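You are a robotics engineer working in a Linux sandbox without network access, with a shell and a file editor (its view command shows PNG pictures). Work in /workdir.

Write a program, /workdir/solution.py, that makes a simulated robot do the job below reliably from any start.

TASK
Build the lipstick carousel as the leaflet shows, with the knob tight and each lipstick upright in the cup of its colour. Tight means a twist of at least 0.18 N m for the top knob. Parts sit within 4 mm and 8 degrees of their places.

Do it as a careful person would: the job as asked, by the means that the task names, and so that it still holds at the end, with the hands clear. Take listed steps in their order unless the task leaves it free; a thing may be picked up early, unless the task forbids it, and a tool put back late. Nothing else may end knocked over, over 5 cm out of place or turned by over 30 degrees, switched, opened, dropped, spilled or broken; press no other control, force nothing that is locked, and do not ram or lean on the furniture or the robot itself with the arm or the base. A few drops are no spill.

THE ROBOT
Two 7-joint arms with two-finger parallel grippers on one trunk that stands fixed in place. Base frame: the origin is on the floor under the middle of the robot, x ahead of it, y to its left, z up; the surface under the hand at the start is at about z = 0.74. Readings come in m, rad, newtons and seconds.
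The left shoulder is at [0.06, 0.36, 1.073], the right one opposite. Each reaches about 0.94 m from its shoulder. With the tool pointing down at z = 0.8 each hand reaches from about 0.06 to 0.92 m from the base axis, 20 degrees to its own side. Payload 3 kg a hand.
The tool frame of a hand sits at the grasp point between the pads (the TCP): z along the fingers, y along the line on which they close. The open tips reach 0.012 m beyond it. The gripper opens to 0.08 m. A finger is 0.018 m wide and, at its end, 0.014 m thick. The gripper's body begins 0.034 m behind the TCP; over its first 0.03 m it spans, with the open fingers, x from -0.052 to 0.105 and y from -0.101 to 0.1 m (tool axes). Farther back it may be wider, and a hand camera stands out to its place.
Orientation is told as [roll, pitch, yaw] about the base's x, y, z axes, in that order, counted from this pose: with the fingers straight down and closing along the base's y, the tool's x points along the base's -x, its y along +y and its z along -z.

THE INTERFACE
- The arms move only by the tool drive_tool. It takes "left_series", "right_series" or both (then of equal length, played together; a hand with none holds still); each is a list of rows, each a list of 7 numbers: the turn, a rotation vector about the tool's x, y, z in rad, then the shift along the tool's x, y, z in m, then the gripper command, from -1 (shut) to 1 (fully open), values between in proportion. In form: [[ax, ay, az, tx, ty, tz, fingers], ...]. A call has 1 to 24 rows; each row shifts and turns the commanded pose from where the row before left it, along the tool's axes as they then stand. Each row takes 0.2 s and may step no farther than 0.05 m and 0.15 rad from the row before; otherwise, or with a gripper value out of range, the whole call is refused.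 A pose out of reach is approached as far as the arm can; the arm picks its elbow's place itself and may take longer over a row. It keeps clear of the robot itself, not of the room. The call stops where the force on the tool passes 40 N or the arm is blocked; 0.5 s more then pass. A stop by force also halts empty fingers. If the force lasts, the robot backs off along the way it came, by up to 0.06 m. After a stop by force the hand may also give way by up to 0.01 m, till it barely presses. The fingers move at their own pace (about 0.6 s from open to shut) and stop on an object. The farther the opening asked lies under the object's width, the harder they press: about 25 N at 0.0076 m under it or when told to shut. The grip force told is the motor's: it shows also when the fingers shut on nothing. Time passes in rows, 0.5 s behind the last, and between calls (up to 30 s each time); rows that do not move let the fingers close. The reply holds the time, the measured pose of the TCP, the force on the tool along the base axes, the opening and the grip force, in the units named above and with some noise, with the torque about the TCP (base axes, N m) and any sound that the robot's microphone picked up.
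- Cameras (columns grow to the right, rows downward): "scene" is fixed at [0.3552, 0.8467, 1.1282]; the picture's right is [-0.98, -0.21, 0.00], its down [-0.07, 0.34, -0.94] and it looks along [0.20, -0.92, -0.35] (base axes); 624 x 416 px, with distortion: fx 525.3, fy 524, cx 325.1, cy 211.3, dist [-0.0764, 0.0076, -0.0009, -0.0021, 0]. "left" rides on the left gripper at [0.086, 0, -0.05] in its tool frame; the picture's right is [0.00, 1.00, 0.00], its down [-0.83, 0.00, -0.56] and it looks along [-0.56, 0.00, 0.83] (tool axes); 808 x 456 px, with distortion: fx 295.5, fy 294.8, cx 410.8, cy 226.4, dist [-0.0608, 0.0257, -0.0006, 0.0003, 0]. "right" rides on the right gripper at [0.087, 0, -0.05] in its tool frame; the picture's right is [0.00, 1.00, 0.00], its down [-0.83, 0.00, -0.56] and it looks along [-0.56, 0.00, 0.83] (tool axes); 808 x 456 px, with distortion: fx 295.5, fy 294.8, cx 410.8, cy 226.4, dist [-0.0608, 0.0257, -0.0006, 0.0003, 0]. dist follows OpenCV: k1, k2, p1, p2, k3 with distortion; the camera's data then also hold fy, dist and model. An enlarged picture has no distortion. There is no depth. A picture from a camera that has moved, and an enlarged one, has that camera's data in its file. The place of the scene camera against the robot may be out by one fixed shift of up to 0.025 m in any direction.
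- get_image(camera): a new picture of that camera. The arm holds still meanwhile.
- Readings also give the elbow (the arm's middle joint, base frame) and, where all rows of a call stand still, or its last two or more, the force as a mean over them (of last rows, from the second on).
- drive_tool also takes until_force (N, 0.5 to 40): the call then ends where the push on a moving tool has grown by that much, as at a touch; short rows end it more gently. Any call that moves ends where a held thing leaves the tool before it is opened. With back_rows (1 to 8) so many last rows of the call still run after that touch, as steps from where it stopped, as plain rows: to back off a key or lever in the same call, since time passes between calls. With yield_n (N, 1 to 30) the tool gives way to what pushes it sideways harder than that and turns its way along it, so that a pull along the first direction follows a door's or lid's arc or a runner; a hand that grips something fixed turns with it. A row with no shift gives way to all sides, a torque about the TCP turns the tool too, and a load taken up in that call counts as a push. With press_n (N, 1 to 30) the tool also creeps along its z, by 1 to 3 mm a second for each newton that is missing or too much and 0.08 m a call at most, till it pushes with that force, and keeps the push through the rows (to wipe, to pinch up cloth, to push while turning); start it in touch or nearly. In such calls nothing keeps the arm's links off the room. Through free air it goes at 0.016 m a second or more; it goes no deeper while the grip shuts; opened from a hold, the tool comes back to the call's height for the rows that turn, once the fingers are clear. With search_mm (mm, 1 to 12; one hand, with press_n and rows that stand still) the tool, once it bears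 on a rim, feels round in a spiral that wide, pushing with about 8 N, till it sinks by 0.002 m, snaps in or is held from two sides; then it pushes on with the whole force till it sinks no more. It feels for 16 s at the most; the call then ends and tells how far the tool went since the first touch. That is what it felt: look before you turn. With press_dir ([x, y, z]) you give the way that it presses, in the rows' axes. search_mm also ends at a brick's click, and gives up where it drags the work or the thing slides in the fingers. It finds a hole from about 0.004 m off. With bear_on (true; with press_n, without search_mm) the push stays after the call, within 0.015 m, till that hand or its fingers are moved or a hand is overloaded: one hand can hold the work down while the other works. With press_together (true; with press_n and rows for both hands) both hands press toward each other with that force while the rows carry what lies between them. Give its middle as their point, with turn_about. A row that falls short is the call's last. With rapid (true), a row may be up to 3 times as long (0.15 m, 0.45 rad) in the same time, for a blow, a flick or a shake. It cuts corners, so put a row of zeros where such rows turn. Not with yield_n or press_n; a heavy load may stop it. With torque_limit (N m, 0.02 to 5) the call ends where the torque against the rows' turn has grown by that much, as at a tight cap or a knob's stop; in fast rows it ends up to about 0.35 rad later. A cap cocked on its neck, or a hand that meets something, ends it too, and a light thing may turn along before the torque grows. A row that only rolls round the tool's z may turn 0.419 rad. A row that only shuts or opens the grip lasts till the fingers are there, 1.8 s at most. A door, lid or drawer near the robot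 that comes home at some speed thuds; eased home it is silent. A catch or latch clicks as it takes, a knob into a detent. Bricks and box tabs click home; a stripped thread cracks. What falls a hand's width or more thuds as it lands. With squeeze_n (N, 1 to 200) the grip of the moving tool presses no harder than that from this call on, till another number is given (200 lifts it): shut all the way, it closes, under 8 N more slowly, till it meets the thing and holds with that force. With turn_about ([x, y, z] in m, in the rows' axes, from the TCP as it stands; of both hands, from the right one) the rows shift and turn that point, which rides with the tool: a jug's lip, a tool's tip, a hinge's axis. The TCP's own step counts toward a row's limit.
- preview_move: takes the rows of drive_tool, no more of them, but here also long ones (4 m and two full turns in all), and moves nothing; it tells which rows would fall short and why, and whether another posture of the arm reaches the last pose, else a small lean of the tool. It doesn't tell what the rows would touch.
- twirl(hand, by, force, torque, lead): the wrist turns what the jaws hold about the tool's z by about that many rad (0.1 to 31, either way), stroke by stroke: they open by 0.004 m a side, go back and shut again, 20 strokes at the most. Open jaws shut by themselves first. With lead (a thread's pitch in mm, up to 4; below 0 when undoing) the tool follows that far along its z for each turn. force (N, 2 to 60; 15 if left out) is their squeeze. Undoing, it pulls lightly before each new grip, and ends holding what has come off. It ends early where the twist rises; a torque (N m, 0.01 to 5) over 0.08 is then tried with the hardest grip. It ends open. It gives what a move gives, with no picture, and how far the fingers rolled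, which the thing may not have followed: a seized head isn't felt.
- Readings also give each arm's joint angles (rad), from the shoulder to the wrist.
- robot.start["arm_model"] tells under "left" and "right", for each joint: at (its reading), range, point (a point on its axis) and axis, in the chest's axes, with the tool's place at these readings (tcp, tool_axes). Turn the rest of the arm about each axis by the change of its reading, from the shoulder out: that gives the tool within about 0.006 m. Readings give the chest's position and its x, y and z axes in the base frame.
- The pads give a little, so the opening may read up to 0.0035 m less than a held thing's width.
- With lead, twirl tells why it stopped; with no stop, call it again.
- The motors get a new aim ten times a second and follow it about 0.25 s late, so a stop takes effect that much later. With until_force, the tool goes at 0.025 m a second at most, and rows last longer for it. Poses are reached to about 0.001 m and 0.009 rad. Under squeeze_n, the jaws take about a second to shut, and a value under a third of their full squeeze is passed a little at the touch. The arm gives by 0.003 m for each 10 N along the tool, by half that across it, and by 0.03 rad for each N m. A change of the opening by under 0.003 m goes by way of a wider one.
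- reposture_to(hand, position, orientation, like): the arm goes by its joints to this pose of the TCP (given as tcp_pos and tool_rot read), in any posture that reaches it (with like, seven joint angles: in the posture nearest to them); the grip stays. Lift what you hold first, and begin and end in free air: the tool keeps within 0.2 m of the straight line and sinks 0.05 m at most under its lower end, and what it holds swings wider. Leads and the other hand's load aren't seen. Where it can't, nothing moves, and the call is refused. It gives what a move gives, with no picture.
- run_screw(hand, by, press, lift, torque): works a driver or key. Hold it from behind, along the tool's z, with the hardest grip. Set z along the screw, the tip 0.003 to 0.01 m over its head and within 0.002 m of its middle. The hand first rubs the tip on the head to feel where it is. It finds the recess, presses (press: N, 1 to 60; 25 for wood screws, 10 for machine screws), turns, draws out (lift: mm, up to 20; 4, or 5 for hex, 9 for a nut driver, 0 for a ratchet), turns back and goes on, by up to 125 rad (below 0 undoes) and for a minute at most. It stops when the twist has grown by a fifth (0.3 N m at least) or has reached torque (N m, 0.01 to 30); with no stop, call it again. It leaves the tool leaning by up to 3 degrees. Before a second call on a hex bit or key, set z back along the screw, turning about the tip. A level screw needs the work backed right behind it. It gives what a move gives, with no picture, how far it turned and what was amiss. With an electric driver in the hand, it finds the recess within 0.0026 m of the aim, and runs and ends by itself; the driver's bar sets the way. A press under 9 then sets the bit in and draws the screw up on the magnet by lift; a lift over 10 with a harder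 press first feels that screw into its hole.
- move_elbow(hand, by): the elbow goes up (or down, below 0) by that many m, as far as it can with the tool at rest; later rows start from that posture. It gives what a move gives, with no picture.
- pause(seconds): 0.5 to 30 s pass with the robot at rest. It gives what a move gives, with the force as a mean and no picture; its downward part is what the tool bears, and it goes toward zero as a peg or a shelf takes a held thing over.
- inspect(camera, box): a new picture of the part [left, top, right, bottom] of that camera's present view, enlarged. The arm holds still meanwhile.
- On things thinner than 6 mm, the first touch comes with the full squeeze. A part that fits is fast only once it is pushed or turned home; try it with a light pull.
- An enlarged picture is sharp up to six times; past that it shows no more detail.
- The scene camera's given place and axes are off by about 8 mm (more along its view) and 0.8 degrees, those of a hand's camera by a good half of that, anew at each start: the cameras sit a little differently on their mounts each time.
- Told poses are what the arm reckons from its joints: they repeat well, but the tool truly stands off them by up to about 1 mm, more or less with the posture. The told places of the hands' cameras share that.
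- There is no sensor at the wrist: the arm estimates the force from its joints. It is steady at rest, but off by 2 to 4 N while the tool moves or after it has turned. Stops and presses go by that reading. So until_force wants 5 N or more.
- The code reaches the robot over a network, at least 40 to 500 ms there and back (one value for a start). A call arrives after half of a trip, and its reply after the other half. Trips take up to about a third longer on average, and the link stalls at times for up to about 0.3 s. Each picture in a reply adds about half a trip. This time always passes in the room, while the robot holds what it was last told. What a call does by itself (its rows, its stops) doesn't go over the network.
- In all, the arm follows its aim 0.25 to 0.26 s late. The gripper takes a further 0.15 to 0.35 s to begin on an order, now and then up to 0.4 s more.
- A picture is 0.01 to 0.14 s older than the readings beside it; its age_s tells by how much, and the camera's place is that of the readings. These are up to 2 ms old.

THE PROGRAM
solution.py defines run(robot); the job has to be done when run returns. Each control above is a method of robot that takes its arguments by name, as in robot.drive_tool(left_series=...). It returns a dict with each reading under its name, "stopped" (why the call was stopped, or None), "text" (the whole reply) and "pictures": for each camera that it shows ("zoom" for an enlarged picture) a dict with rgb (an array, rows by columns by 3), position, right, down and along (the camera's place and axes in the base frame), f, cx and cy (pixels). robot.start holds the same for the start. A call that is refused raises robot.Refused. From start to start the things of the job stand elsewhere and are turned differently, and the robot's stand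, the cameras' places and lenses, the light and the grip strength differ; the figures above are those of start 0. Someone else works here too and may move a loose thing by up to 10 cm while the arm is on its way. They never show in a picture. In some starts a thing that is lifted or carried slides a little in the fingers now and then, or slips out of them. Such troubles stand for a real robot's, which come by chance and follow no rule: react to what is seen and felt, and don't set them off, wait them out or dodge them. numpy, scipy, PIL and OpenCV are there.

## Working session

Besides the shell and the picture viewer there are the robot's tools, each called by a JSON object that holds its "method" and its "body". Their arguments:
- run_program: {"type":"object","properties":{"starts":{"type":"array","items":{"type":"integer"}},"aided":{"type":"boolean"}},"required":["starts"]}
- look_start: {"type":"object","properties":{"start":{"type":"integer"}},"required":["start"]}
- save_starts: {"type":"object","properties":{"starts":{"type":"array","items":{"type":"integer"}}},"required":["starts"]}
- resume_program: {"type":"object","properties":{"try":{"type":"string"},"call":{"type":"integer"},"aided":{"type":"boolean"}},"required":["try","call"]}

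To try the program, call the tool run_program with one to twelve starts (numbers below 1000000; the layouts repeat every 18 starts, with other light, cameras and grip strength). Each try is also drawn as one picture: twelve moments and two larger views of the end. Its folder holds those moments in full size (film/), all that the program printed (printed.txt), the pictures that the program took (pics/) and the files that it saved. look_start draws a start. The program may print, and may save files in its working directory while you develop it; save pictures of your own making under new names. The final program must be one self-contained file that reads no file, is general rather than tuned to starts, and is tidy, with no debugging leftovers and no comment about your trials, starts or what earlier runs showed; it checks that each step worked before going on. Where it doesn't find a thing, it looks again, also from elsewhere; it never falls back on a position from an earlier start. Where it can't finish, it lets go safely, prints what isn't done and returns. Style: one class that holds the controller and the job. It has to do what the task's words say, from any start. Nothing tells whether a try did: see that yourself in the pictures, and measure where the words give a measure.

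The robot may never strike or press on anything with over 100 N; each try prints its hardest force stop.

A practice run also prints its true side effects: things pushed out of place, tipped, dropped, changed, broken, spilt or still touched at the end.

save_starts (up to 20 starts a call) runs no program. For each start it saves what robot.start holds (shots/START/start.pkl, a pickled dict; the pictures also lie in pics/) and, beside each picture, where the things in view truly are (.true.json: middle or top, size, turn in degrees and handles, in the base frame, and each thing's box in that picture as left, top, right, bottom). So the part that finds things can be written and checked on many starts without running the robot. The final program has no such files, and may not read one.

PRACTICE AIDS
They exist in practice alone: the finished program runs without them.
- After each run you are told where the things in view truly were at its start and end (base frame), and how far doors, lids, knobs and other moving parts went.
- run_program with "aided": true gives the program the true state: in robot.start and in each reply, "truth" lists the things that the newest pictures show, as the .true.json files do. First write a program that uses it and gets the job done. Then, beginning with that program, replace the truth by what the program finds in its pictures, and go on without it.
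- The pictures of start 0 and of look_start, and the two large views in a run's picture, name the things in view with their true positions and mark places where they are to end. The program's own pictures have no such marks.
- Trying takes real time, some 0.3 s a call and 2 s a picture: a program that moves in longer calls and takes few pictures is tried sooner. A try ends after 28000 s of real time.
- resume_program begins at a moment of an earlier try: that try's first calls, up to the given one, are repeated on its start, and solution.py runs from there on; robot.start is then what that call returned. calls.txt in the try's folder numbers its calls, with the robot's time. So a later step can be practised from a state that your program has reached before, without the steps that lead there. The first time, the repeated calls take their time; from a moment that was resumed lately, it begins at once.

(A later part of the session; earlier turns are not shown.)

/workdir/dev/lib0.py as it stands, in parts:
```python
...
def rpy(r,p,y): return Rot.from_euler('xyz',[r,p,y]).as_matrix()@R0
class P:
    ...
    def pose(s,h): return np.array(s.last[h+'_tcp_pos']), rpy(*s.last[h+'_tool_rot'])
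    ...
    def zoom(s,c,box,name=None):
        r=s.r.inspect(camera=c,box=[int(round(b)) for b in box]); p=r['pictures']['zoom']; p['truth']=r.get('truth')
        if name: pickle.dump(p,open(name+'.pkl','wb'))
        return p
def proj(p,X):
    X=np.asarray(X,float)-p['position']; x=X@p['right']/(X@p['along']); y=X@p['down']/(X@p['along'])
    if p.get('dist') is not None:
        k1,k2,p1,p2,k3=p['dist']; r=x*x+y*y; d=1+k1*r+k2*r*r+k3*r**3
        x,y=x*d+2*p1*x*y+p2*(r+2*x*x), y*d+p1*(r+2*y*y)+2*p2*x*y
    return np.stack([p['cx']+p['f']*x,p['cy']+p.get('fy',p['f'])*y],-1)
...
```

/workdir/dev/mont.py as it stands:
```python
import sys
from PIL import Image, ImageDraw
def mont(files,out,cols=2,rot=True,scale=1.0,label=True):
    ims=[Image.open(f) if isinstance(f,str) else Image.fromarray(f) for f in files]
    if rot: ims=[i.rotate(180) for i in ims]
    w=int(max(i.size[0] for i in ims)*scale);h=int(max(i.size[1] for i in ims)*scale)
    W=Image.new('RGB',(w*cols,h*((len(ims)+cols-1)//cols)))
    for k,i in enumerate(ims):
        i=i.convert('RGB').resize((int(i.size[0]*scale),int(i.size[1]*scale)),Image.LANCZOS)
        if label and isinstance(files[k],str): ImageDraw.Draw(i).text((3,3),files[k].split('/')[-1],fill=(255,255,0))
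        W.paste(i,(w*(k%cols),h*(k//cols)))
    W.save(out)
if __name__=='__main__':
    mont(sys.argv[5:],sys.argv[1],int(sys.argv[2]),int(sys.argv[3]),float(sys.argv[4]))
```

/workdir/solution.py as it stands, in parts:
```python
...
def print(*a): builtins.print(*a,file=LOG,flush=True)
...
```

View /workdir/my/a.png

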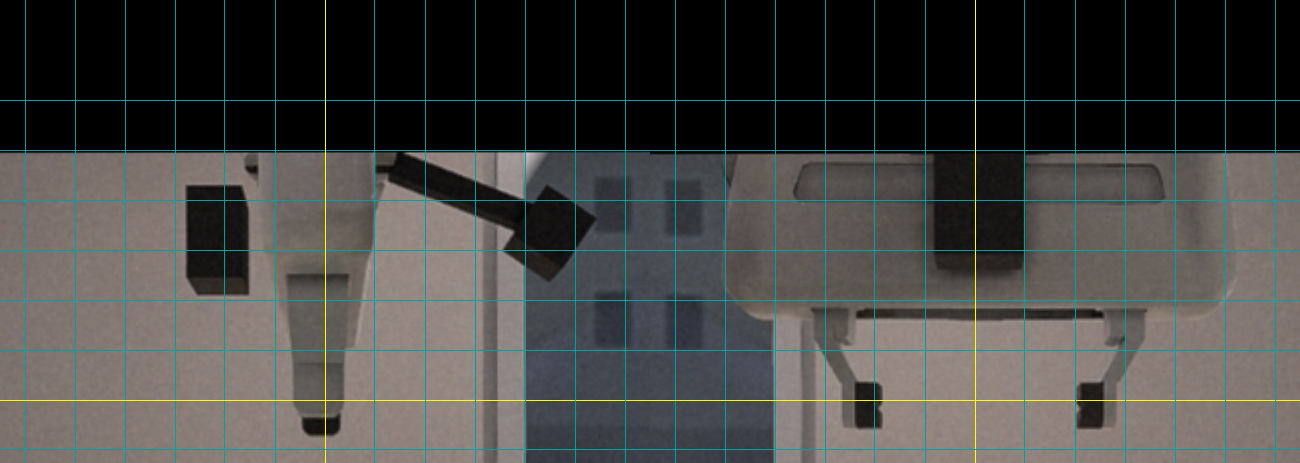

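View /workdir/my/b.png

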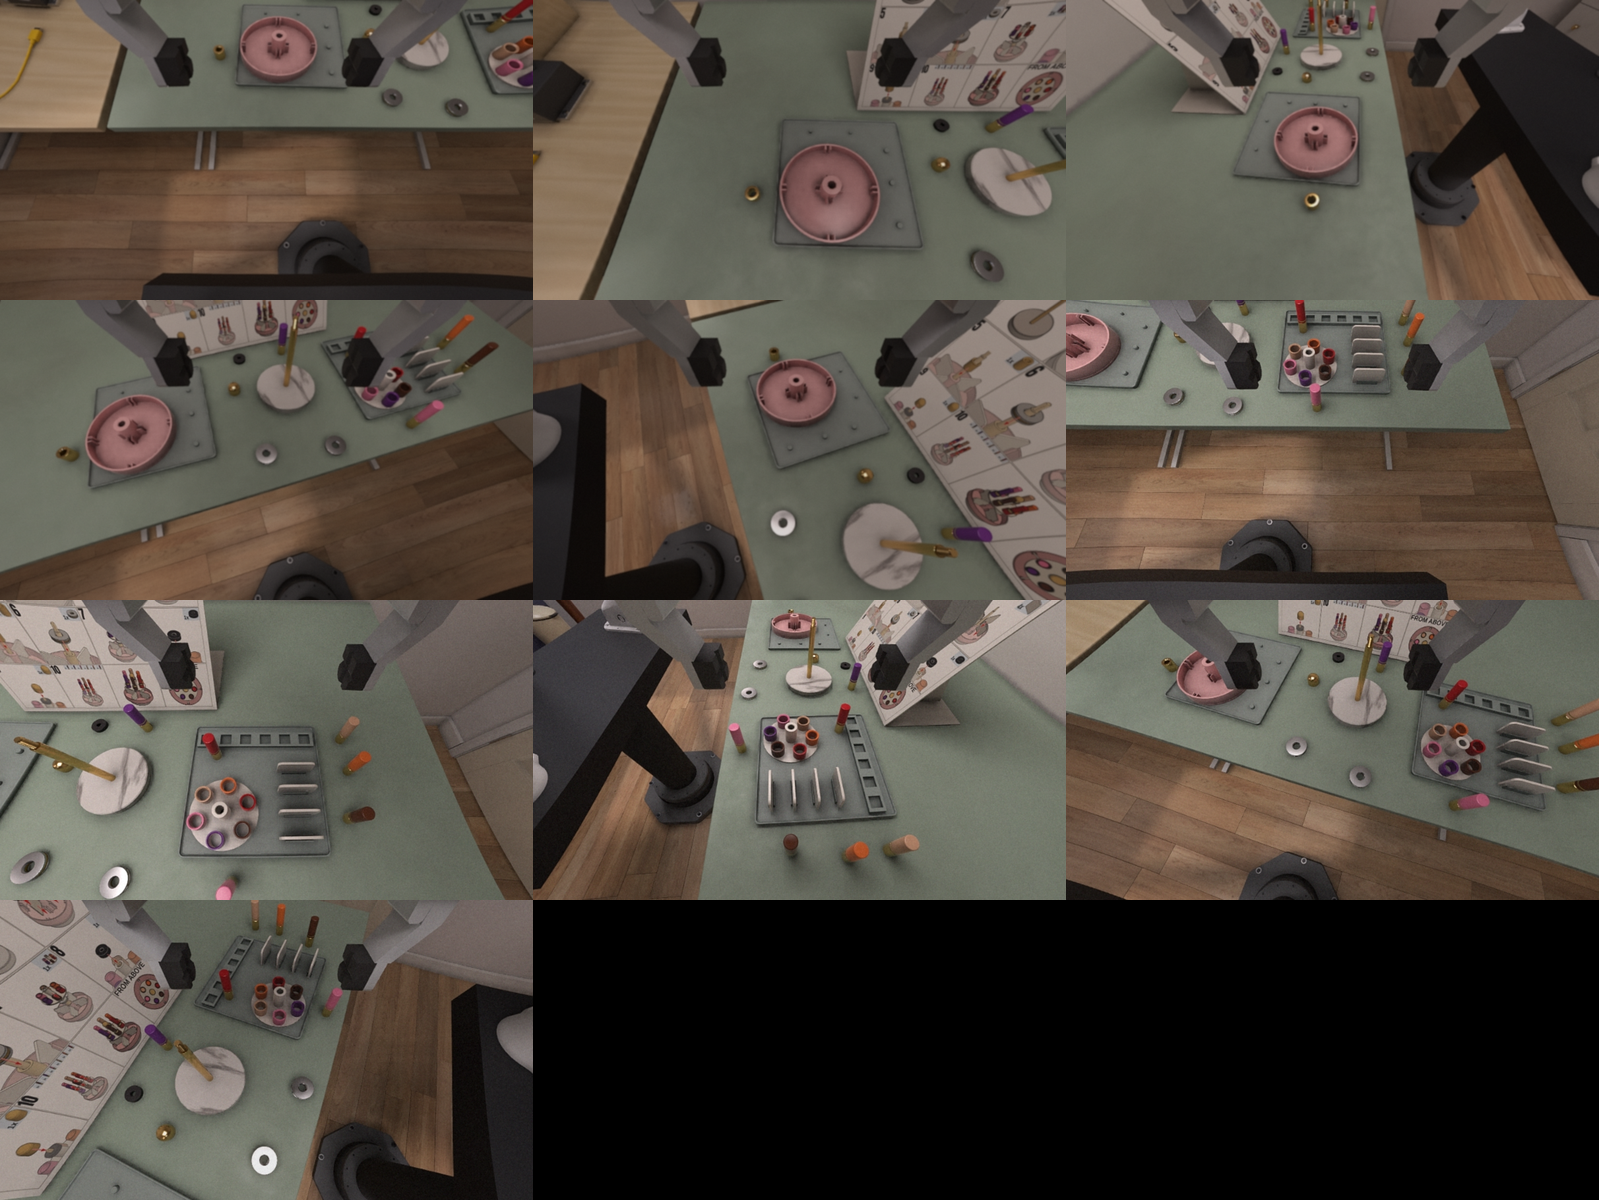

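```bash
cd /workdir; cat > dev/t1.py <<'E'
import pickle,numpy as np,cv2,sys,time
sys.path.insert(0,'dev')
from lib0 import *
from scipy.optimize import least_squares
def load(f):
    D=pickle.load(open(f,'rb'))
    for p in D: p['rgb']=cv2.imdecode(p['rgb'],1)
    return D
def rays(p,uv):
    K=np.array([[p['f'],0,p['cx']],[0,p.get('fy',p['f']),p['cy']],[0,0,1]])
    x=cv2.undistortPoints(np.asarray(uv,float).reshape(-1,1,2),K,np.asarray(p.get('dist',np.zeros(5)))).reshape(-1,2)
    x=np.c_[x,np.ones(len(x))]; return x/np.linalg.norm(x,axis=1,keepdims=True)
def calib(V):
    sift=cv2.SIFT_create(2500,contrastThreshold=0.015)
    F=[]
    for p in V:
        g=cv2.cvtColor(p['rgb'],cv2.COLOR_RGB2GRAY); g=cv2.createCLAHE(2.0,(4,4)).apply(g)
        k,d=sift.detectAndCompute(g,None); d=np.sqrt(d/d.sum(1,keepdims=True))
        F.append((rays(p,np.array([q.pt for q in k])-0.25),d))
    C=[(p['position'],np.c_[p['right'],p['down'],p['along']]) for p in V]
    def err(x,i,j,a,b):
        dR=Rot.from_rotvec(x[3:]).as_matrix()
        ci=C[i][0]+C[i][1]@x[:3]; cj=C[j][0]+C[j][1]@x[:3]
        a=a@(C[i][1]@dR).T; b=b@(C[j][1]@dR).T; t=cj-ci
        na=np.cross(t,a); nb=np.cross(t,b)
        return (na*b).sum(1)/np.sqrt((na**2).sum(1)+(nb**2).sum(1))
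    M=[]
    for i in range(len(V)):
        for j in range(i):
            if np.linalg.norm(C[i][0]-C[j][0])<0.03: continue
            m=[a for a,b in cv2.BFMatcher().knnMatch(F[i][1],F[j][1],k=2) if a.distance<0.8*b.distance]
            if not m: continue
            a=F[i][0][[q.queryIdx for q in m]]; b=F[j][0][[q.trainIdx for q in m]]
            ok=np.abs(err(np.zeros(6),i,j,a,b))<0.04
            M.append((i,j,a[ok],b[ok]))
    x=np.zeros(6)
    for sc in (0.01,0.003,0.001):
        r=least_squares(lambda x:np.concatenate([err(x,*m) for m in M]),x,loss='cauchy',f_scale=sc,x_scale=0.001); x=r.x
    print([(m[0],m[1],int((np.abs(err(x,*m))<0.002).sum())) for m in M if len(m[2])>20])
    print(np.round(x*1000,2),'+-',np.round(np.sqrt(np.diag(np.linalg.inv(r.jac.T@r.jac)))*0.001*1000,2),np.median(np.abs(r.fun)))
    return x
if __name__=='__main__':
    D=load('runs/006_start18/D.pkl')
    for h in ('left','right'):
        t=time.time(); calib([p for p in D if p['hand']==h and p['tag']=='survey']); print(time.time()-t)
E
python3 dev/t1.py
```

```text
[(1, 0, 4), (2, 0, 3), (3, 0, 103), (3, 1, 40), (4, 0, 18), (4, 1, 105), (4, 2, 14), (4, 3, 80)]
[  2.83   3.83 -12.41   2.72   5.01   1.5 ] +- [0.35 1.11 2.07 0.66 0.51 0.49] 0.0008564185906805638
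0.8787527084350586
[(1, 0, 17), (2, 1, 14), (3, 0, 37), (3, 1, 33), (4, 1, 116), (4, 2, 18), (4, 3, 71)]
[ 2.97 -2.36 -0.54 -1.65 -3.57 -6.1 ] +- [0.35 1.54 3.14 0.63 0.6  0.5 ] 0.0008670200428775163
1.2110788822174072
```

```bash
cd /workdir; cat > dev/t2.py <<'E'
import sys; sys.path.insert(0,'dev')
from t1 import *
from mont import mont
D=[p for p in load('runs/006_start18/D.pkl') if p['hand']=='left']
for p in D: p['im']=cv2.GaussianBlur(np.log(p['rgb'].astype(np.float32)+15),(0,0),1.0)
def cam(p,x):
    q=dict(p); R=np.c_[p['right'],p['down'],p['along']]; q['position']=p['position']+R@x[:3]; R=R@Rot.from_rotvec(x[3:6]).as_matrix()
    q['right'],q['down'],q['along']=R.T; return q
def circ(p,c,r,h,front):
    a0=np.arctan2(*(p['position'][:2]-c[:2])[::-1])
    a=a0+(np.linspace(-1.1,1.1,30) if front==1 else np.pi+np.linspace(-.9,.9,30) if front==2 else np.linspace(0,2*np.pi,80,endpoint=False))
    return np.c_[np.cos(a),np.sin(a),0*a],np.c_[-np.sin(a),np.cos(a),0*a]
def prof(p,X,T,W):
    u=proj(p,X); t=proj(p,X+1e-4*T)-u; t/=np.linalg.norm(t,axis=1,keepdims=True); n=np.c_[t[:,1],-t[:,0]]
    k=np.arange(-W-1,W+2); S=0
    for o in (-2,0,2):
        g=(u[:,None]+n[:,None]*k[None,:,None]+o*t[:,None]).astype(np.float32); S=S+cv2.remap(p['im'],g[...,0],g[...,1],1,borderMode=cv2.BORDER_REPLICATE)/3
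    E=np.linalg.norm(S[:,2:]-S[:,:-2],axis=2)/2
    return u,n,E
parts={'pink':([0.621,0.268,0.745],[(0.0815,0.022,0),(0.079,0.022,0),(0.015,0.046,0)]),
'sleeve':([0.614,0.397,0.74],[(0.0115,0.022,0),(0.0115,0,1)]),
'bearing':([0.505,0.031,0.74],[(0.0195,0.009,0),(0.008,0.009,0)]),
'washer':([0.759,0.019,0.74],[(0.015,0.008,2),(0.015,0,1)]),
'base':([0.641,-0.056,0.74],[(0.06,0.016,0),(0.06,0,1)]),
'lip':([0.754,-0.086,0.74],[(0.0095,0.072,0),(0.0095,0.026,1),(0.0095,0,1)]),
'cream':([0.583,-0.258,0.745],[(0.057,0.003,0),(0.0115,0.042,0)]),
'knob':([0.669,0.052,0.74],[(0.0128,0.0,1)]),
'post':([0.641,-0.056,0.74],[(0.003,0.164,0),(0.006,0.146,1)]),
}
def draw(x,tags):
    ims=[]
    for p in D:
        if p['tag'] not in tags: continue
        im=p['rgb'].copy(); c,cs=parts[p['tag']]; c=np.array(c); q=cam(p,x)
        for r,h,f in cs:
            U,T=circ(q,c,r,h,f)
            for u in proj(q,c+U*r+[0,0,h]): cv2.circle(im,(int(round(u[0])),int(round(u[1]))),1,(0,255,255),-1)
        ims.append(im[:,150:-150])
    mont(ims,'my/a.png',4,1,0.8)
if __name__=='__main__':
    x=calib(D)
    np.save('my/x18.npy',x)
    draw(x,['pink','base','lip','cream'])
E
python3 dev/t2.py | tail -1
```

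```text
[ 2.04 -2.4   1.13  1.81  6.03 -1.1 ] +- [0.11 0.16 0.21 0.31 0.25 0.3 ] 0.0033633841742504995
```

View /workdir/my/a.png

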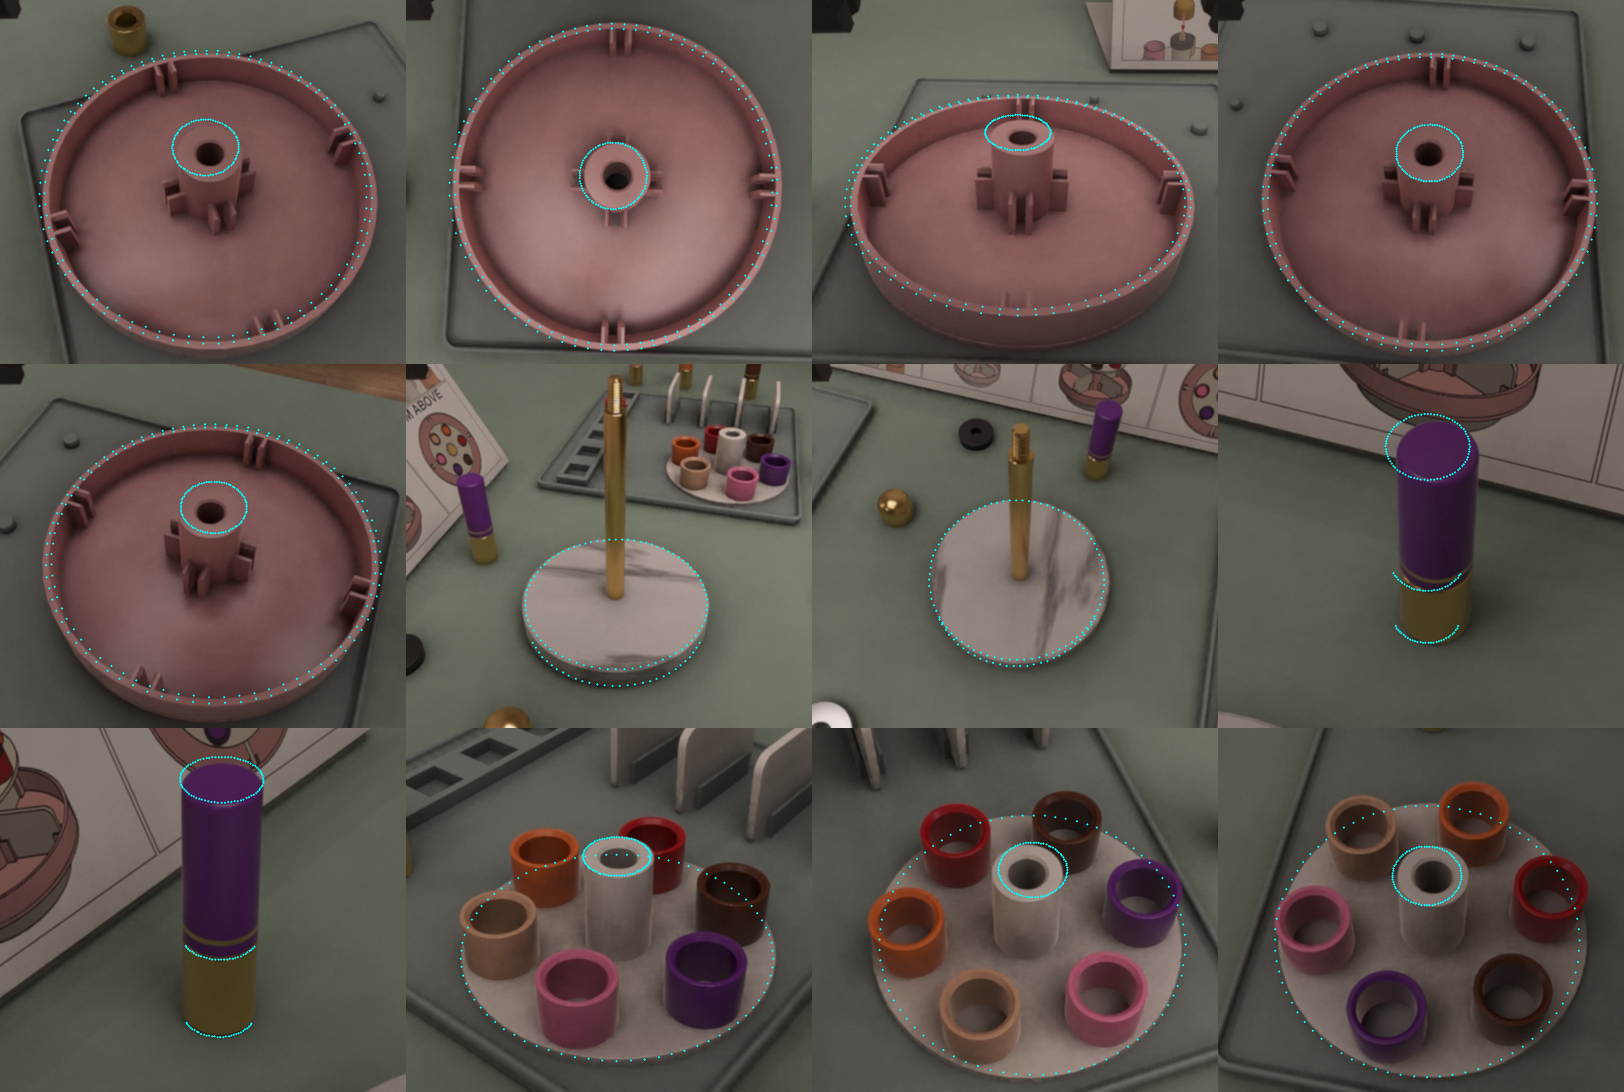

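```bash
cd /workdir; cat > dev/t3.py <<'E'
import sys; sys.path.insert(0,'dev')
from t2 import *
x=np.load('my/x18.npy')
names=list(parts); idx={}; v=list(x)
for n in names:
    c,cs=parts[n]; idx[n]=len(v); v+=[c[0]+0.0005,c[1]-0.0018]
    for r,h,f in cs: v+=[r,h]
Z=[p for p in D if p['tag'] in parts]
nv=len(v); v+= [0,0]*len(Z)
v=np.array(v); v0=v.copy()
def pts(v,k,p,UT):
    n=p['tag']; i=idx[n]; c=np.array([v[i],v[i+1],parts[n][0][2]])
    xx=v[:6].copy(); xx[:2]+=v[nv+2*k:nv+2*k+2]
    return cam(p,xx),np.vstack([c+U*v[i+2+2*j]+[0,0,v[i+3+2*j]] for j,(U,T) in enumerate(UT)])
UTs=[[circ(p,np.array(parts[p['tag']][0]),*cc) for cc in parts[p['tag']][1]] for p in Z]
for sg in [1.2,1.2,1,1,.8,.8,.6,.6,.5,.5,.4,.4,.3,.3,.3,.3,.25,.25,.25,.25]:
    A=[];B=[]
    for k,p in enumerate(Z):
        q,X=pts(v,k,p,UTs[k]); T=np.vstack([t for u,t in UTs[k]])
        px=p['f']/np.mean((X-q['position'])@q['along'])*1e-3
        W=int(3*sg*px)+2; u,n,E=prof(q,X,T,W); kk=np.arange(-W,W+1)
        w=E**3*np.exp(-kk**2/(2*max(1.5,sg*px)**2)); d=(w*kk).sum(1)/(w.sum(1)+1e-12); cf=np.sqrt(w.max(1)/(w.max(1)+0.02**3))
        J=np.zeros((len(X),len(v))); i=idx[p['tag']]
        for j in [*range(6),*range(i,i+2+2*len(UTs[k])),nv+2*k,nv+2*k+1]:
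            vv=v.copy(); vv[j]+=1e-5; q2,X2=pts(vv,k,p,UTs[k]); J[:,j]=((proj(q2,X2)-u)*n).sum(1)/1e-5
        A.append(J*cf[:,None]/px); B.append(d*cf/px)
    pw=np.r_[np.full(nv,30.),np.full(len(v)-nv,1500.)]
    A=np.vstack(A+[np.diag(pw)]);B=np.concatenate(B+[pw*(v0-v)])
    v+=np.linalg.lstsq(A,B,rcond=None)[0]
print(np.round(v[:6]*1000,2),'rms',B.std())
for n in names:
    i=idx[n]; c,cs=parts[n]
    print(n,np.round((v[i:i+2]-c[:2])*1000,2),np.round(v[i+2:i+2+2*len(cs)].reshape(-1,2)*1000,2).tolist())
    parts[n]=([v[i],v[i+1],c[2]],[(v[i+2+2*j],v[i+3+2*j],cs[j][2]) for j in range(len(cs))])
print(np.round(v[nv:].reshape(-1,2).T*1000,1))
pickle.dump((v,nv,parts),open('my/geo.pkl','wb'))
# side sections: resample on the vertical plane through the axis
ims=[]
for k,p in enumerate(Z):
    if abs(p['along'][2])>0.72 or p['tag'] in('base',): continue
    q,_=pts(v,k,p,UTs[k]); c=np.array(parts[p['tag']][0])
    d=q['position']-c; d[2]=0; d/=np.linalg.norm(d); s=np.array([-d[1],d[0],0])
    rr={'pink':.015,'sleeve':.0115,'bearing':.0195,'washer':.015,'lip':.009,'cream':.0115,'knob':.0127,'post':.0055}[p['tag']]
    h0=0.11 if p['tag']=='post' else -0.005
    a,b=np.meshgrid(np.arange(-0.025,0.025,0.000125),h0+0.08-np.arange(0,0.08,0.000125))
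    X=c+a[...,None]*s+b[...,None]*[0,0,1]+np.sqrt(np.maximum(rr**2-a**2,0))[...,None]*d
    uv=proj(q,X).astype(np.float32); im=cv2.remap(p['rgb'],uv[...,0],uv[...,1],1); im=np.clip(im*1.6,0,255).astype(np.uint8)
    im[::40,::4]=(0,255,255); im[::4,::40]=(0,255,255); ims.append(im)
mont(ims,'my/a.png',4,0,1)
E
python3 dev/t3.py
```

```text
[ 2.14 -1.46 -9.29  0.83  7.23 -4.02] rms 0.18029532423968028
pink [ 0.9  -1.79] [[85.12, 22.67], [81.76, 22.8], [15.55, 45.63]]
sleeve [ 1.13 -1.84] [[12.32, 22.19], [12.14, -1.28]]
bearing [ 1.81 -2.26] [[20.62, 8.26], [6.85, 6.35]]
washer [ 2.27 -1.49] [[15.23, 7.68], [15.54, 0.17]]
base [ 1.47 -0.89] [[63.95, 13.5], [61.02, -6.77]]
lip [ 1.6  -1.42] [[9.53, 71.52], [9.7, 26.41], [9.96, -1.37]]
cream [ 1.69 -1.51] [[59.84, 3.29], [12.44, 42.27]]
knob [ 2.69 -1.05] [[13.0, -1.98]]
post [ 1.41 -2.03] [[3.01, 164.8], [2.72, 144.9]]
[[ 0.3 -0.2  0.  -0.   0.2  0.   0.   0.   0.  -0.  -0.1 -0.1 -0.1 -0.3
  -0.8  0.4  0.4 -0.  -0.   0.6 -0.3 -0.2]
 [-0.1 -0.4  0.4  0.   0.1  0.  -0.   0.  -0.   0.1 -0.1  0.   0.   0.9
  -0.6 -0.2 -0.1  0.  -0.  -0.1  0.3 -0.3]]
```

View /workdir/my/a.png

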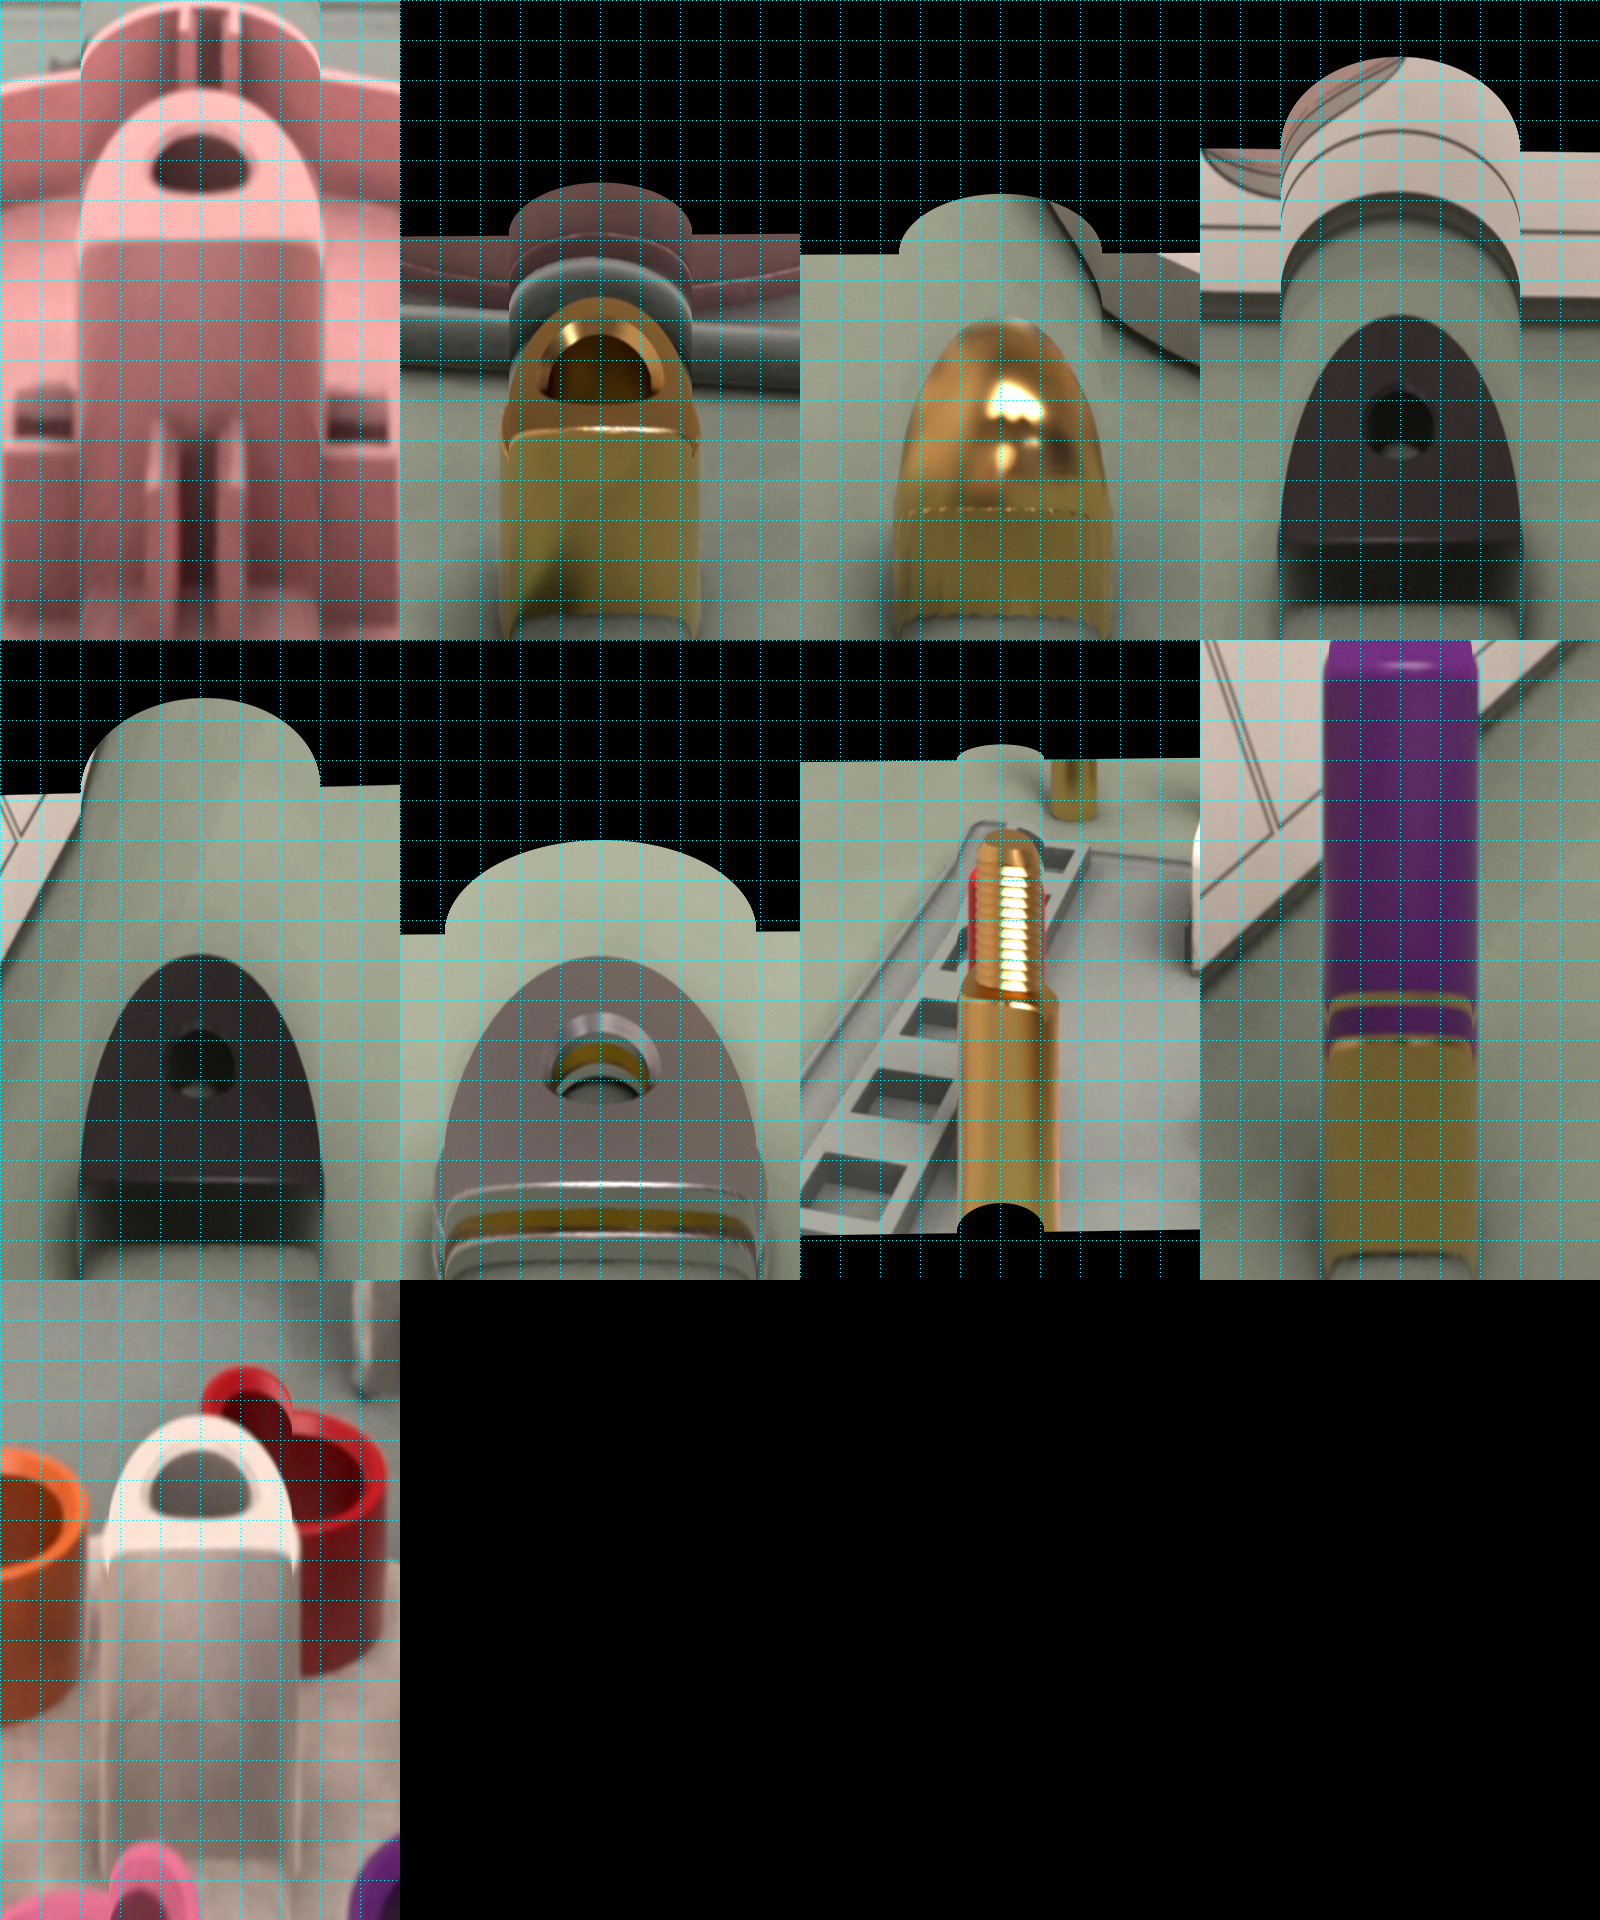

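```bash
cd /workdir; cat > dev/lib1.py <<'E'
import builtins
LOG=open('log.txt','w')
def print(*a): builtins.print(*a,file=LOG,flush=True)
class Q(P):
    def __init__(s,robot):
        P.__init__(s,robot); s.cmd={h:s.pose(h) for h in s.g}
        for h in s.g: s.g[h]=-1. if s.last[h+'_grip_force']>3 else s.last[h+'_grip_width']/0.04-1
    def show(s,h,tag):
        r=s.last; extra=[l for l in r['text'].split('\n') if not l.startswith(('left_','right_','chest','t:','left joints','right joints'))]
        print(tag,'t',r['t'],r[h+'_tcp_pos'],r[h+'_tool_rot'],'F',r[h+'_force'],'T',r[h+'_wrist_torque'],'w',r[h+'_grip_width'],r[h+'_grip_force'],extra or '')
    def go(s,h,p,R=None,step=0.045,tag=None,**k):
        p0,Ra=s.cmd[h]; p=np.array(p,float)
        if R is None: R=Ra
        rows=s.rows(h,p,R,step,p0=p0,Ra=Ra)
        for i in range(0,len(rows),24):
            s.last=s.r.drive_tool(**{h+'_series':rows[i:i+24]},**k)
            if s.last['stopped']: break
        s.cmd[h]=s.pose(h) if s.last['stopped'] or np.linalg.norm(s.pose(h)[0]-p)>0.004 else (p,R)
        if tag or s.last['stopped']: s.show(h,tag)
        return s.last
    def grip(s,h,w,tag=None,**k):
        s.g[h]=w/0.04-1; s.last=s.r.drive_tool(**{h+'_series':[[0,0,0,0,0,0,s.g[h]]]*2},**k)
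        if tag: s.show(h,tag)
    def truth(s,name):
        r=s.r.inspect(camera='scene',box=[230,100,400,260])
        print([(t['name'],t['centre'],t['yaw'],t['tilt'],t['foot_top_z']) for t in r['truth'] if name in t['name'] or 'base' in t['name']])
E
cat dev/lib0.py dev/lib1.py - > solution.py <<'E'
def run(robot):
    s=Q(robot); h='left'; o=np.array([0.0014,-0.0017]); B=np.array([0.641,-0.056])+o
    s.go('right',[0.35,-0.55,1.08],rpy(0,0,0))
    s.go(h,[0.55,0.15,1.0],rpy(0,0,0))
    for name,xy,yaw,foot,zg,w,low in [('bearing',[0.505,0.031],0,0.74,0.7535,0.06,0.876),('pink',[0.621,0.268],0,0.745,0.787,0.05,0.876),('sleeve',[0.614,0.397],-1.57,0.74,0.758,0.045,0.876),
            ('bearing',[0.483,-0.101],-0.6,0.74,0.7535,0.06,0.876),('cream',[0.583,-0.258],-0.4,0.745,0.783,0.036,0.876),('washer',[0.7599,0.0192],0.4-0.8,0.74,0.7535,0.05,0.89),('knob',[0.670,0.0525],-1.0,0.74,0.7535,0.045,0.905)]:
        xy=np.array(xy)+o
        s.go(h,[*xy,0.98],rpy(0,0,yaw)); s.grip(h,w)
        s.go(h,[*xy,zg+0.03]); s.go(h,[*xy,zg],step=0.005,until_force=8,tag=name+' down'); s.grip(h,0,'shut')
        s.go(h,[*xy,0.98],tag='lifted'); s.go(h,[*B,0.98],rpy(0,0,-0.6))
        s.go(h,[*B,0.904+zg-foot+0.012]); s.zoom(h,[300,200,520,400]); s.go(h,[*B,low],step=0.004,until_force=8,tag='on post')
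        if name=='knob': break
        s.grip(h,w,'open'); s.last=robot.pause(seconds=1); s.show(h,'pause'); s.go(h,[*B,0.98]); s.truth(name)
    s.truth('cream')
E
```

```text
(no output)
```

{"method": "run_program", "body": {"starts": [18], "aided": true}}

```text
start 18: the program ran to its end; ended at 151 s after 97 calls; force stops 0; side effects: none; picture: runs/007_start18/film.png
truly, at the start (base frame, m): carousel base middle [0.641, -0.056, 0.822], turned -89.0 degrees; divider middle [0.543, -0.38, 0.766], turned -90.0 degrees; divider middle [0.581, -0.38, 0.766], turned -90.0 degrees; divider middle [0.619, -0.38, 0.766], turned -90.0 degrees; divider middle [0.657, -0.38, 0.766], turned -90.0 degrees; new red lipstick middle [0.689, -0.237, 0.781], turned 163.0 degrees; new orange lipstick middle [0.658, -0.484, 0.776], turned -57.0 degrees; new beige lipstick middle [0.725, -0.48, 0.776], turned 178.0 degrees; new pink lipstick middle [0.481, -0.275, 0.776], turned 79.0 degrees; new purple lipstick middle [0.754, -0.086, 0.776], turned -95.0 degrees; new brown lipstick middle [0.572, -0.469, 0.776], turned -8.0 degrees; thrust bearing middle [0.505, 0.031, 0.744], turned 25.0 degrees; large pink turntable middle [0.621, 0.268, 0.768], turned -92.0 degrees; spacer sleeve middle [0.614, 0.397, 0.751], turned 169.0 degrees; thrust bearing middle [0.483, -0.101, 0.744], turned -105.0 degrees; small cream turntable middle [0.583, -0.258, 0.766], turned -70.0 degrees
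truly, at the end (base frame, m): carousel base middle [0.641, -0.057, 0.822], turned -90.0 degrees; divider middle [0.543, -0.38, 0.766], turned -90.0 degrees; divider middle [0.581, -0.38, 0.766], turned -90.0 degrees; divider middle [0.619, -0.38, 0.766], turned -90.0 degrees; divider middle [0.657, -0.38, 0.766], turned -90.0 degrees; new red lipstick middle [0.689, -0.237, 0.781], turned 163.0 degrees; new orange lipstick middle [0.658, -0.484, 0.776], turned -57.0 degrees; new beige lipstick middle [0.725, -0.48, 0.776], turned 178.0 degrees; new pink lipstick middle [0.481, -0.275, 0.776], turned 79.0 degrees; new purple lipstick middle [0.754, -0.086, 0.776], turned -95.0 degrees; new brown lipstick middle [0.572, -0.469, 0.776], turned -8.0 degrees; thrust bearing middle [0.574, 0.065, 0.744], turned 20.0 degrees; large pink turntable middle [0.641, -0.058, 0.78], turned -126.0 degrees; spacer sleeve middle [0.641, -0.057, 0.814], turned -134.0 degrees; thrust bearing middle [0.641, -0.057, 0.83], turned -104.0 degrees; small cream turntable middle [0.583, -0.258, 0.766], turned -70.0 degrees
```

```bash
cd /workdir; cat runs/007*/log.txt; tail -4 runs/007*/calls.txt
```

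```text
bearing down t 11.5 [0.5062, 0.0295, 0.753] [0.0, 0.0, 0.002] F [0.1, -0.6, -0.4] T [0.02, -0.16, 0.23] w 0.06 0.0 
shut t 13.2 [0.5062, 0.0295, 0.7531] [0.0, 0.0, 0.002] F [0.1, -0.6, -0.5] T [0.02, -0.14, 0.26] w 0.0 28.7 
lifted t 15.2 [0.5061, 0.0294, 0.9799] [0.0, 0.0, 0.002] F [-0.1, -0.7, -0.2] T [0.12, -0.19, 0.04] w 0.0 28.5 
on post t 20.0 [0.642, -0.0579, 0.9161] [0.003, -0.002, -0.602] F [0.8, -0.5, 0.5] T [0.15, -0.07, -0.07] w 0.0 28.8 ["stopped in row 6 (left hand): the force on the tool changed by as much as was asked; the commanded pose now lies on the row's line, as far along as the tool got"]
open t 21.6 [0.642, -0.0579, 0.9161] [0.003, -0.002, -0.602] F [0.5, -0.8, 0.1] T [0.11, -0.07, -0.02] w 0.0596 0.0 
pause t 23.3 [0.642, -0.0579, 0.9161] [0.003, -0.002, -0.602] F [0.5, -0.9, 0.2] T [0.13, -0.02, -0.04] w 0.0596 0.0 
[('carousel base', [0.641, -0.056, 0.822], -89.0, 0, [0.74, 0.904]), ('thrust bearing', [0.574, 0.065, 0.744], 20.0, 0, [0.74, 0.749]), ('thrust bearing', [0.483, -0.101, 0.744], -105.0, 0, [0.74, 0.749])]
pink down t 31.8 [0.6225, 0.2657, 0.7862] [-0.004, 0.005, 0.002] F [-0.4, -0.2, 0.8] T [0.05, 0.05, 0.19] w 0.0496 0.0 
shut t 33.7 [0.6224, 0.2659, 0.7862] [-0.004, 0.005, 0.0] F [0.0, -0.3, 0.6] T [0.17, 0.15, 0.21] w 0.0288 36.1 
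lifted t 35.4 [0.6225, 0.2663, 0.9799] [-0.005, 0.007, 0.002] F [-0.4, 0.5, -2.7] T [0.29, -0.06, -0.17] w 0.0288 37.9 
on post t 43.7 [0.6425, -0.0574, 0.8763] [-0.003, -0.002, -0.597] F [-2.7, 1.4, -0.1] T [0.21, -0.17, 0.05] w 0.0287 36.6 
open t 45.1 [0.6426, -0.0584, 0.8761] [-0.003, -0.002, -0.597] F [-2.3, -0.2, 0.1] T [0.09, -0.17, -0.01] w 0.0497 0.0 
pause t 46.8 [0.6426, -0.0584, 0.8761] [-0.003, -0.002, -0.597] F [-2.3, 0.0, 0.1] T [0.07, -0.18, -0.02] w 0.0497 0.1 
[('carousel base', [0.641, -0.056, 0.822], -89.0, 0, [0.74, 0.904]), ('new pink lipstick', [0.481, -0.275, 0.776], 79.0, 0, [0.74, 0.812]), ('large pink turntable', [0.641, -0.056, 0.78], -125.0, 0, [0.757, 0.803])]
sleeve down t 56.0 [0.6155, 0.3949, 0.7576] [-0.005, 0.0, -1.571] F [0.5, 0.1, 0.7] T [-0.13, -0.06, 0.2] w 0.0447 0.0 
shut t 58.0 [0.6153, 0.3948, 0.7575] [-0.005, 0.0, -1.571] F [0.5, 0.0, 0.8] T [-0.07, 0.03, 0.13] w 0.0236 37.1 
lifted t 59.6 [0.616, 0.3957, 0.9785] [-0.007, 0.0, -1.571] F [1.4, 0.7, -1.3] T [-0.25, 0.14, -0.08] w 0.0236 36.8 
on post t 67.4 [0.6424, -0.0578, 0.8759] [0.0, 0.002, -0.597] F [-0.3, -0.1, -0.1] T [0.08, -0.12, -0.03] w 0.0236 36.1 
open t 68.9 [0.6424, -0.0578, 0.8759] [0.0, 0.002, -0.597] F [-0.2, -0.1, -0.1] T [0.04, -0.1, -0.06] w 0.0445 0.0 
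pause t 70.5 [0.6424, -0.0578, 0.8758] [0.0, 0.002, -0.597] F [-0.1, -0.1, -0.1] T [0.06, -0.09, -0.08] w 0.0445 0.1 
[('carousel base', [0.641, -0.056, 0.822], -89.0, 0, [0.74, 0.904]), ('spacer sleeve', [0.641, -0.056, 0.814], -134.0, 0, [0.803, 0.825])]
bearing down t 78.6 [0.4844, -0.1036, 0.7536] [0.0, 0.0, -0.597] F [0.5, -0.1, 0.5] T [-0.1, 0.07, 0.24] w 0.0596 0.1 
shut t 80.2 [0.4843, -0.1036, 0.7536] [0.0, 0.0, -0.597] F [0.6, 0.0, 0.6] T [-0.13, 0.12, 0.17] w 0.0397 37.2 
lifted t 82.1 [0.4852, -0.1033, 0.9802] [0.0, 0.002, -0.597] F [0.3, 0.2, -0.3] T [-0.1, 0.13, -0.13] w 0.0397 36.8 
on post t 87.6 [0.6432, -0.0578, 0.8986] [-0.002, 0.005, -0.6] F [-0.8, -0.5, -0.7] T [0.17, -0.13, -0.02] w 0.0397 36.6 ["stopped in row 11 (left hand): the force on the tool changed by as much as was asked; the commanded pose now lies on the row's line, as far along as the tool got"]
open t 88.9 [0.6432, -0.0578, 0.8982] [-0.002, 0.005, -0.6] F [-1.3, -0.3, 0.3] T [0.13, -0.29, 0.04] w 0.0597 0.0 
pause t 90.5 [0.6431, -0.0578, 0.8982] [-0.002, 0.005, -0.6] F [-1.0, -0.4, 0.2] T [0.19, -0.24, 0.01] w 0.0597 0.0 
[('carousel base', [0.641, -0.056, 0.822], -89.0, 0, [0.74, 0.904]), ('thrust bearing', [0.574, 0.065, 0.744], 20.0, 0, [0.74, 0.749]), ('thrust bearing', [0.641, -0.056, 0.83], -104.0, 0, [0.825, 0.834])]
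cream down t 98.3 [0.5825, -0.2555, 0.8155] [-0.005, -0.009, -0.419] F [0.2, 0.9, 0.5] T [0.06, 0.09, 0.16] w 0.0357 0.1 ['left hand out of reach, approached as far as the arm can: row 5 (row 5: the arm is stretched; short by 0.005 m and 0.0 rad)']
shut t 99.7 [0.5825, -0.2555, 0.8155] [-0.005, -0.009, -0.419] F [0.1, 0.8, 0.2] T [0.08, 0.06, 0.18] w 0.0 28.5 
lifted t 101.0 [0.5823, -0.2566, 0.9185] [-0.007, -0.012, -0.419] F [0.2, 0.4, 0.2] T [-0.06, 0.01, -0.09] w 0.0 28.8 ['left hand out of reach, approached as far as the arm can: row 3 (row 3: the arm is stretched; short by 0.021 m and 0.0 rad)']
on post t 108.9 [0.642, -0.0582, 0.9159] [-0.002, 0.002, -0.6] F [-0.6, 0.5, 0.3] T [-0.07, -0.08, 0.13] w 0.0 28.7 ["stopped in row 12 (left hand): the force on the tool changed by as much as was asked; the commanded pose now lies on the row's line, as far along as the tool got"]
open t 110.5 [0.642, -0.0582, 0.9159] [-0.002, 0.002, -0.6] F [-0.4, 0.5, -0.2] T [-0.15, -0.05, 0.05] w 0.036 0.0 
pause t 112.2 [0.642, -0.0582, 0.9159] [-0.002, 0.002, -0.6] F [-0.5, 0.4, -0.4] T [-0.11, -0.06, 0.07] w 0.036 0.0 
[('carousel base', [0.641, -0.056, 0.822], -89.0, 0, [0.74, 0.904]), ('small cream turntable', [0.583, -0.258, 0.766], -70.0, 0, [0.745, 0.787])]
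washer down t 120.2 [0.7621, 0.0182, 0.7538] [0.001, 0.0, -0.403] F [-0.7, 0.5, 0.7] T [0.14, 0.1, 0.39] w 0.05 0.0 
shut t 122.2 [0.7621, 0.0182, 0.7539] [0.001, 0.0, -0.403] F [-0.9, 0.4, 0.8] T [0.16, 0.11, 0.4] w 0.0299 37.2 
lifted t 124.0 [0.7614, 0.0183, 0.981] [0.001, 0.002, -0.403] F [-0.1, 0.8, -1.4] T [0.04, 0.11, 0.23] w 0.0299 36.9 
on post t 129.6 [0.6429, -0.0572, 0.9007] [0.003, -0.003, -0.6] F [-0.3, -0.7, 0.6] T [0.21, -0.04, -0.04] w 0.0298 35.9 ["stopped in row 10 (left hand): the force on the tool changed by as much as was asked; the commanded pose now lies on the row's line, as far along as the tool got"]
open t 131.0 [0.643, -0.0572, 0.9007] [0.003, -0.003, -0.6] F [-0.6, -0.7, 0.5] T [0.2, -0.03, -0.1] w 0.0498 0.1 
pause t 132.6 [0.643, -0.0572, 0.9007] [0.003, -0.003, -0.6] F [-0.6, -0.7, 0.5] T [0.18, 0.03, -0.13] w 0.0498 0.1 
[('carousel base', [0.641, -0.056, 0.822], -89.0, 0, [0.74, 0.904])]
knob down t 142.0 [0.6719, 0.0509, 0.7761] [0.0, 0.002, -1.002] F [0.1, 0.2, 0.8] T [0.08, -0.03, 0.1] w 0.0447 0.0 ["stopped in row 4 (left hand): the force on the tool changed by as much as was asked; the commanded pose now lies on the row's line, as far along as the tool got"]
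shut t 144.2 [0.6712, 0.051, 0.7756] [0.002, 0.0, -1.002] F [0.6, 0.2, 1.6] T [0.13, 0.09, 0.11] w 0.0 27.3 
lifted t 145.8 [0.6705, 0.0511, 0.9792] [0.0, 0.0, -1.002] F [-0.4, -0.1, 0.9] T [-0.03, -0.04, 0.26] w 0.0 27.2 
on post t 150.4 [0.6421, -0.0582, 0.9158] [0.0, 0.0, -0.599] F [0.2, -0.4, 0.2] T [0.03, -0.04, -0.09] w 0.0 27.7 ["stopped in row 6 (left hand): the force on the tool changed by as much as was asked; the commanded pose now lies on the row's line, as far along as the tool got"]
[('carousel base', [0.641, -0.057, 0.822], -90.0, 0, [0.74, 0.904]), ('small cream turntable', [0.583, -0.258, 0.766], -70.0, 0, [0.745, 0.787])]
94 148.2 s drive_tool
95 148.4 s inspect
96 150.4 s drive_tool
97 150.6 s inspect
```

```bash
cd /workdir; ls runs/007*/film runs/007*/pics/*.png | tr '\n' ' ' | sed 's#runs/007_start18/pics/##g'; P=runs/007_start18/pics; python3 dev/mont.py my/a.png 3 0 0.62 $(ls $P/*zoom.png | sed -n '2p;3p;5p;7p;11p;14p')
```

```text
000_left.png 000_right.png 000_scene.png 014_zoom.png 020_zoom.png 031_zoom.png 037_zoom.png 049_zoom.png 055_zoom.png 066_zoom.png 072_zoom.png 084_zoom.png 090_zoom.png 101_zoom.png 107_zoom.png 118_zoom.png 120_zoom.png  runs/007_start18/film: 00_0s.png 01_12s.png 02_23s.png 03_44s.png 04_58s.png 05_69s.png 06_80s.png 07_94s.png 08_106s.png 09_126s.png 10_140s.png 11_151s.png 
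```

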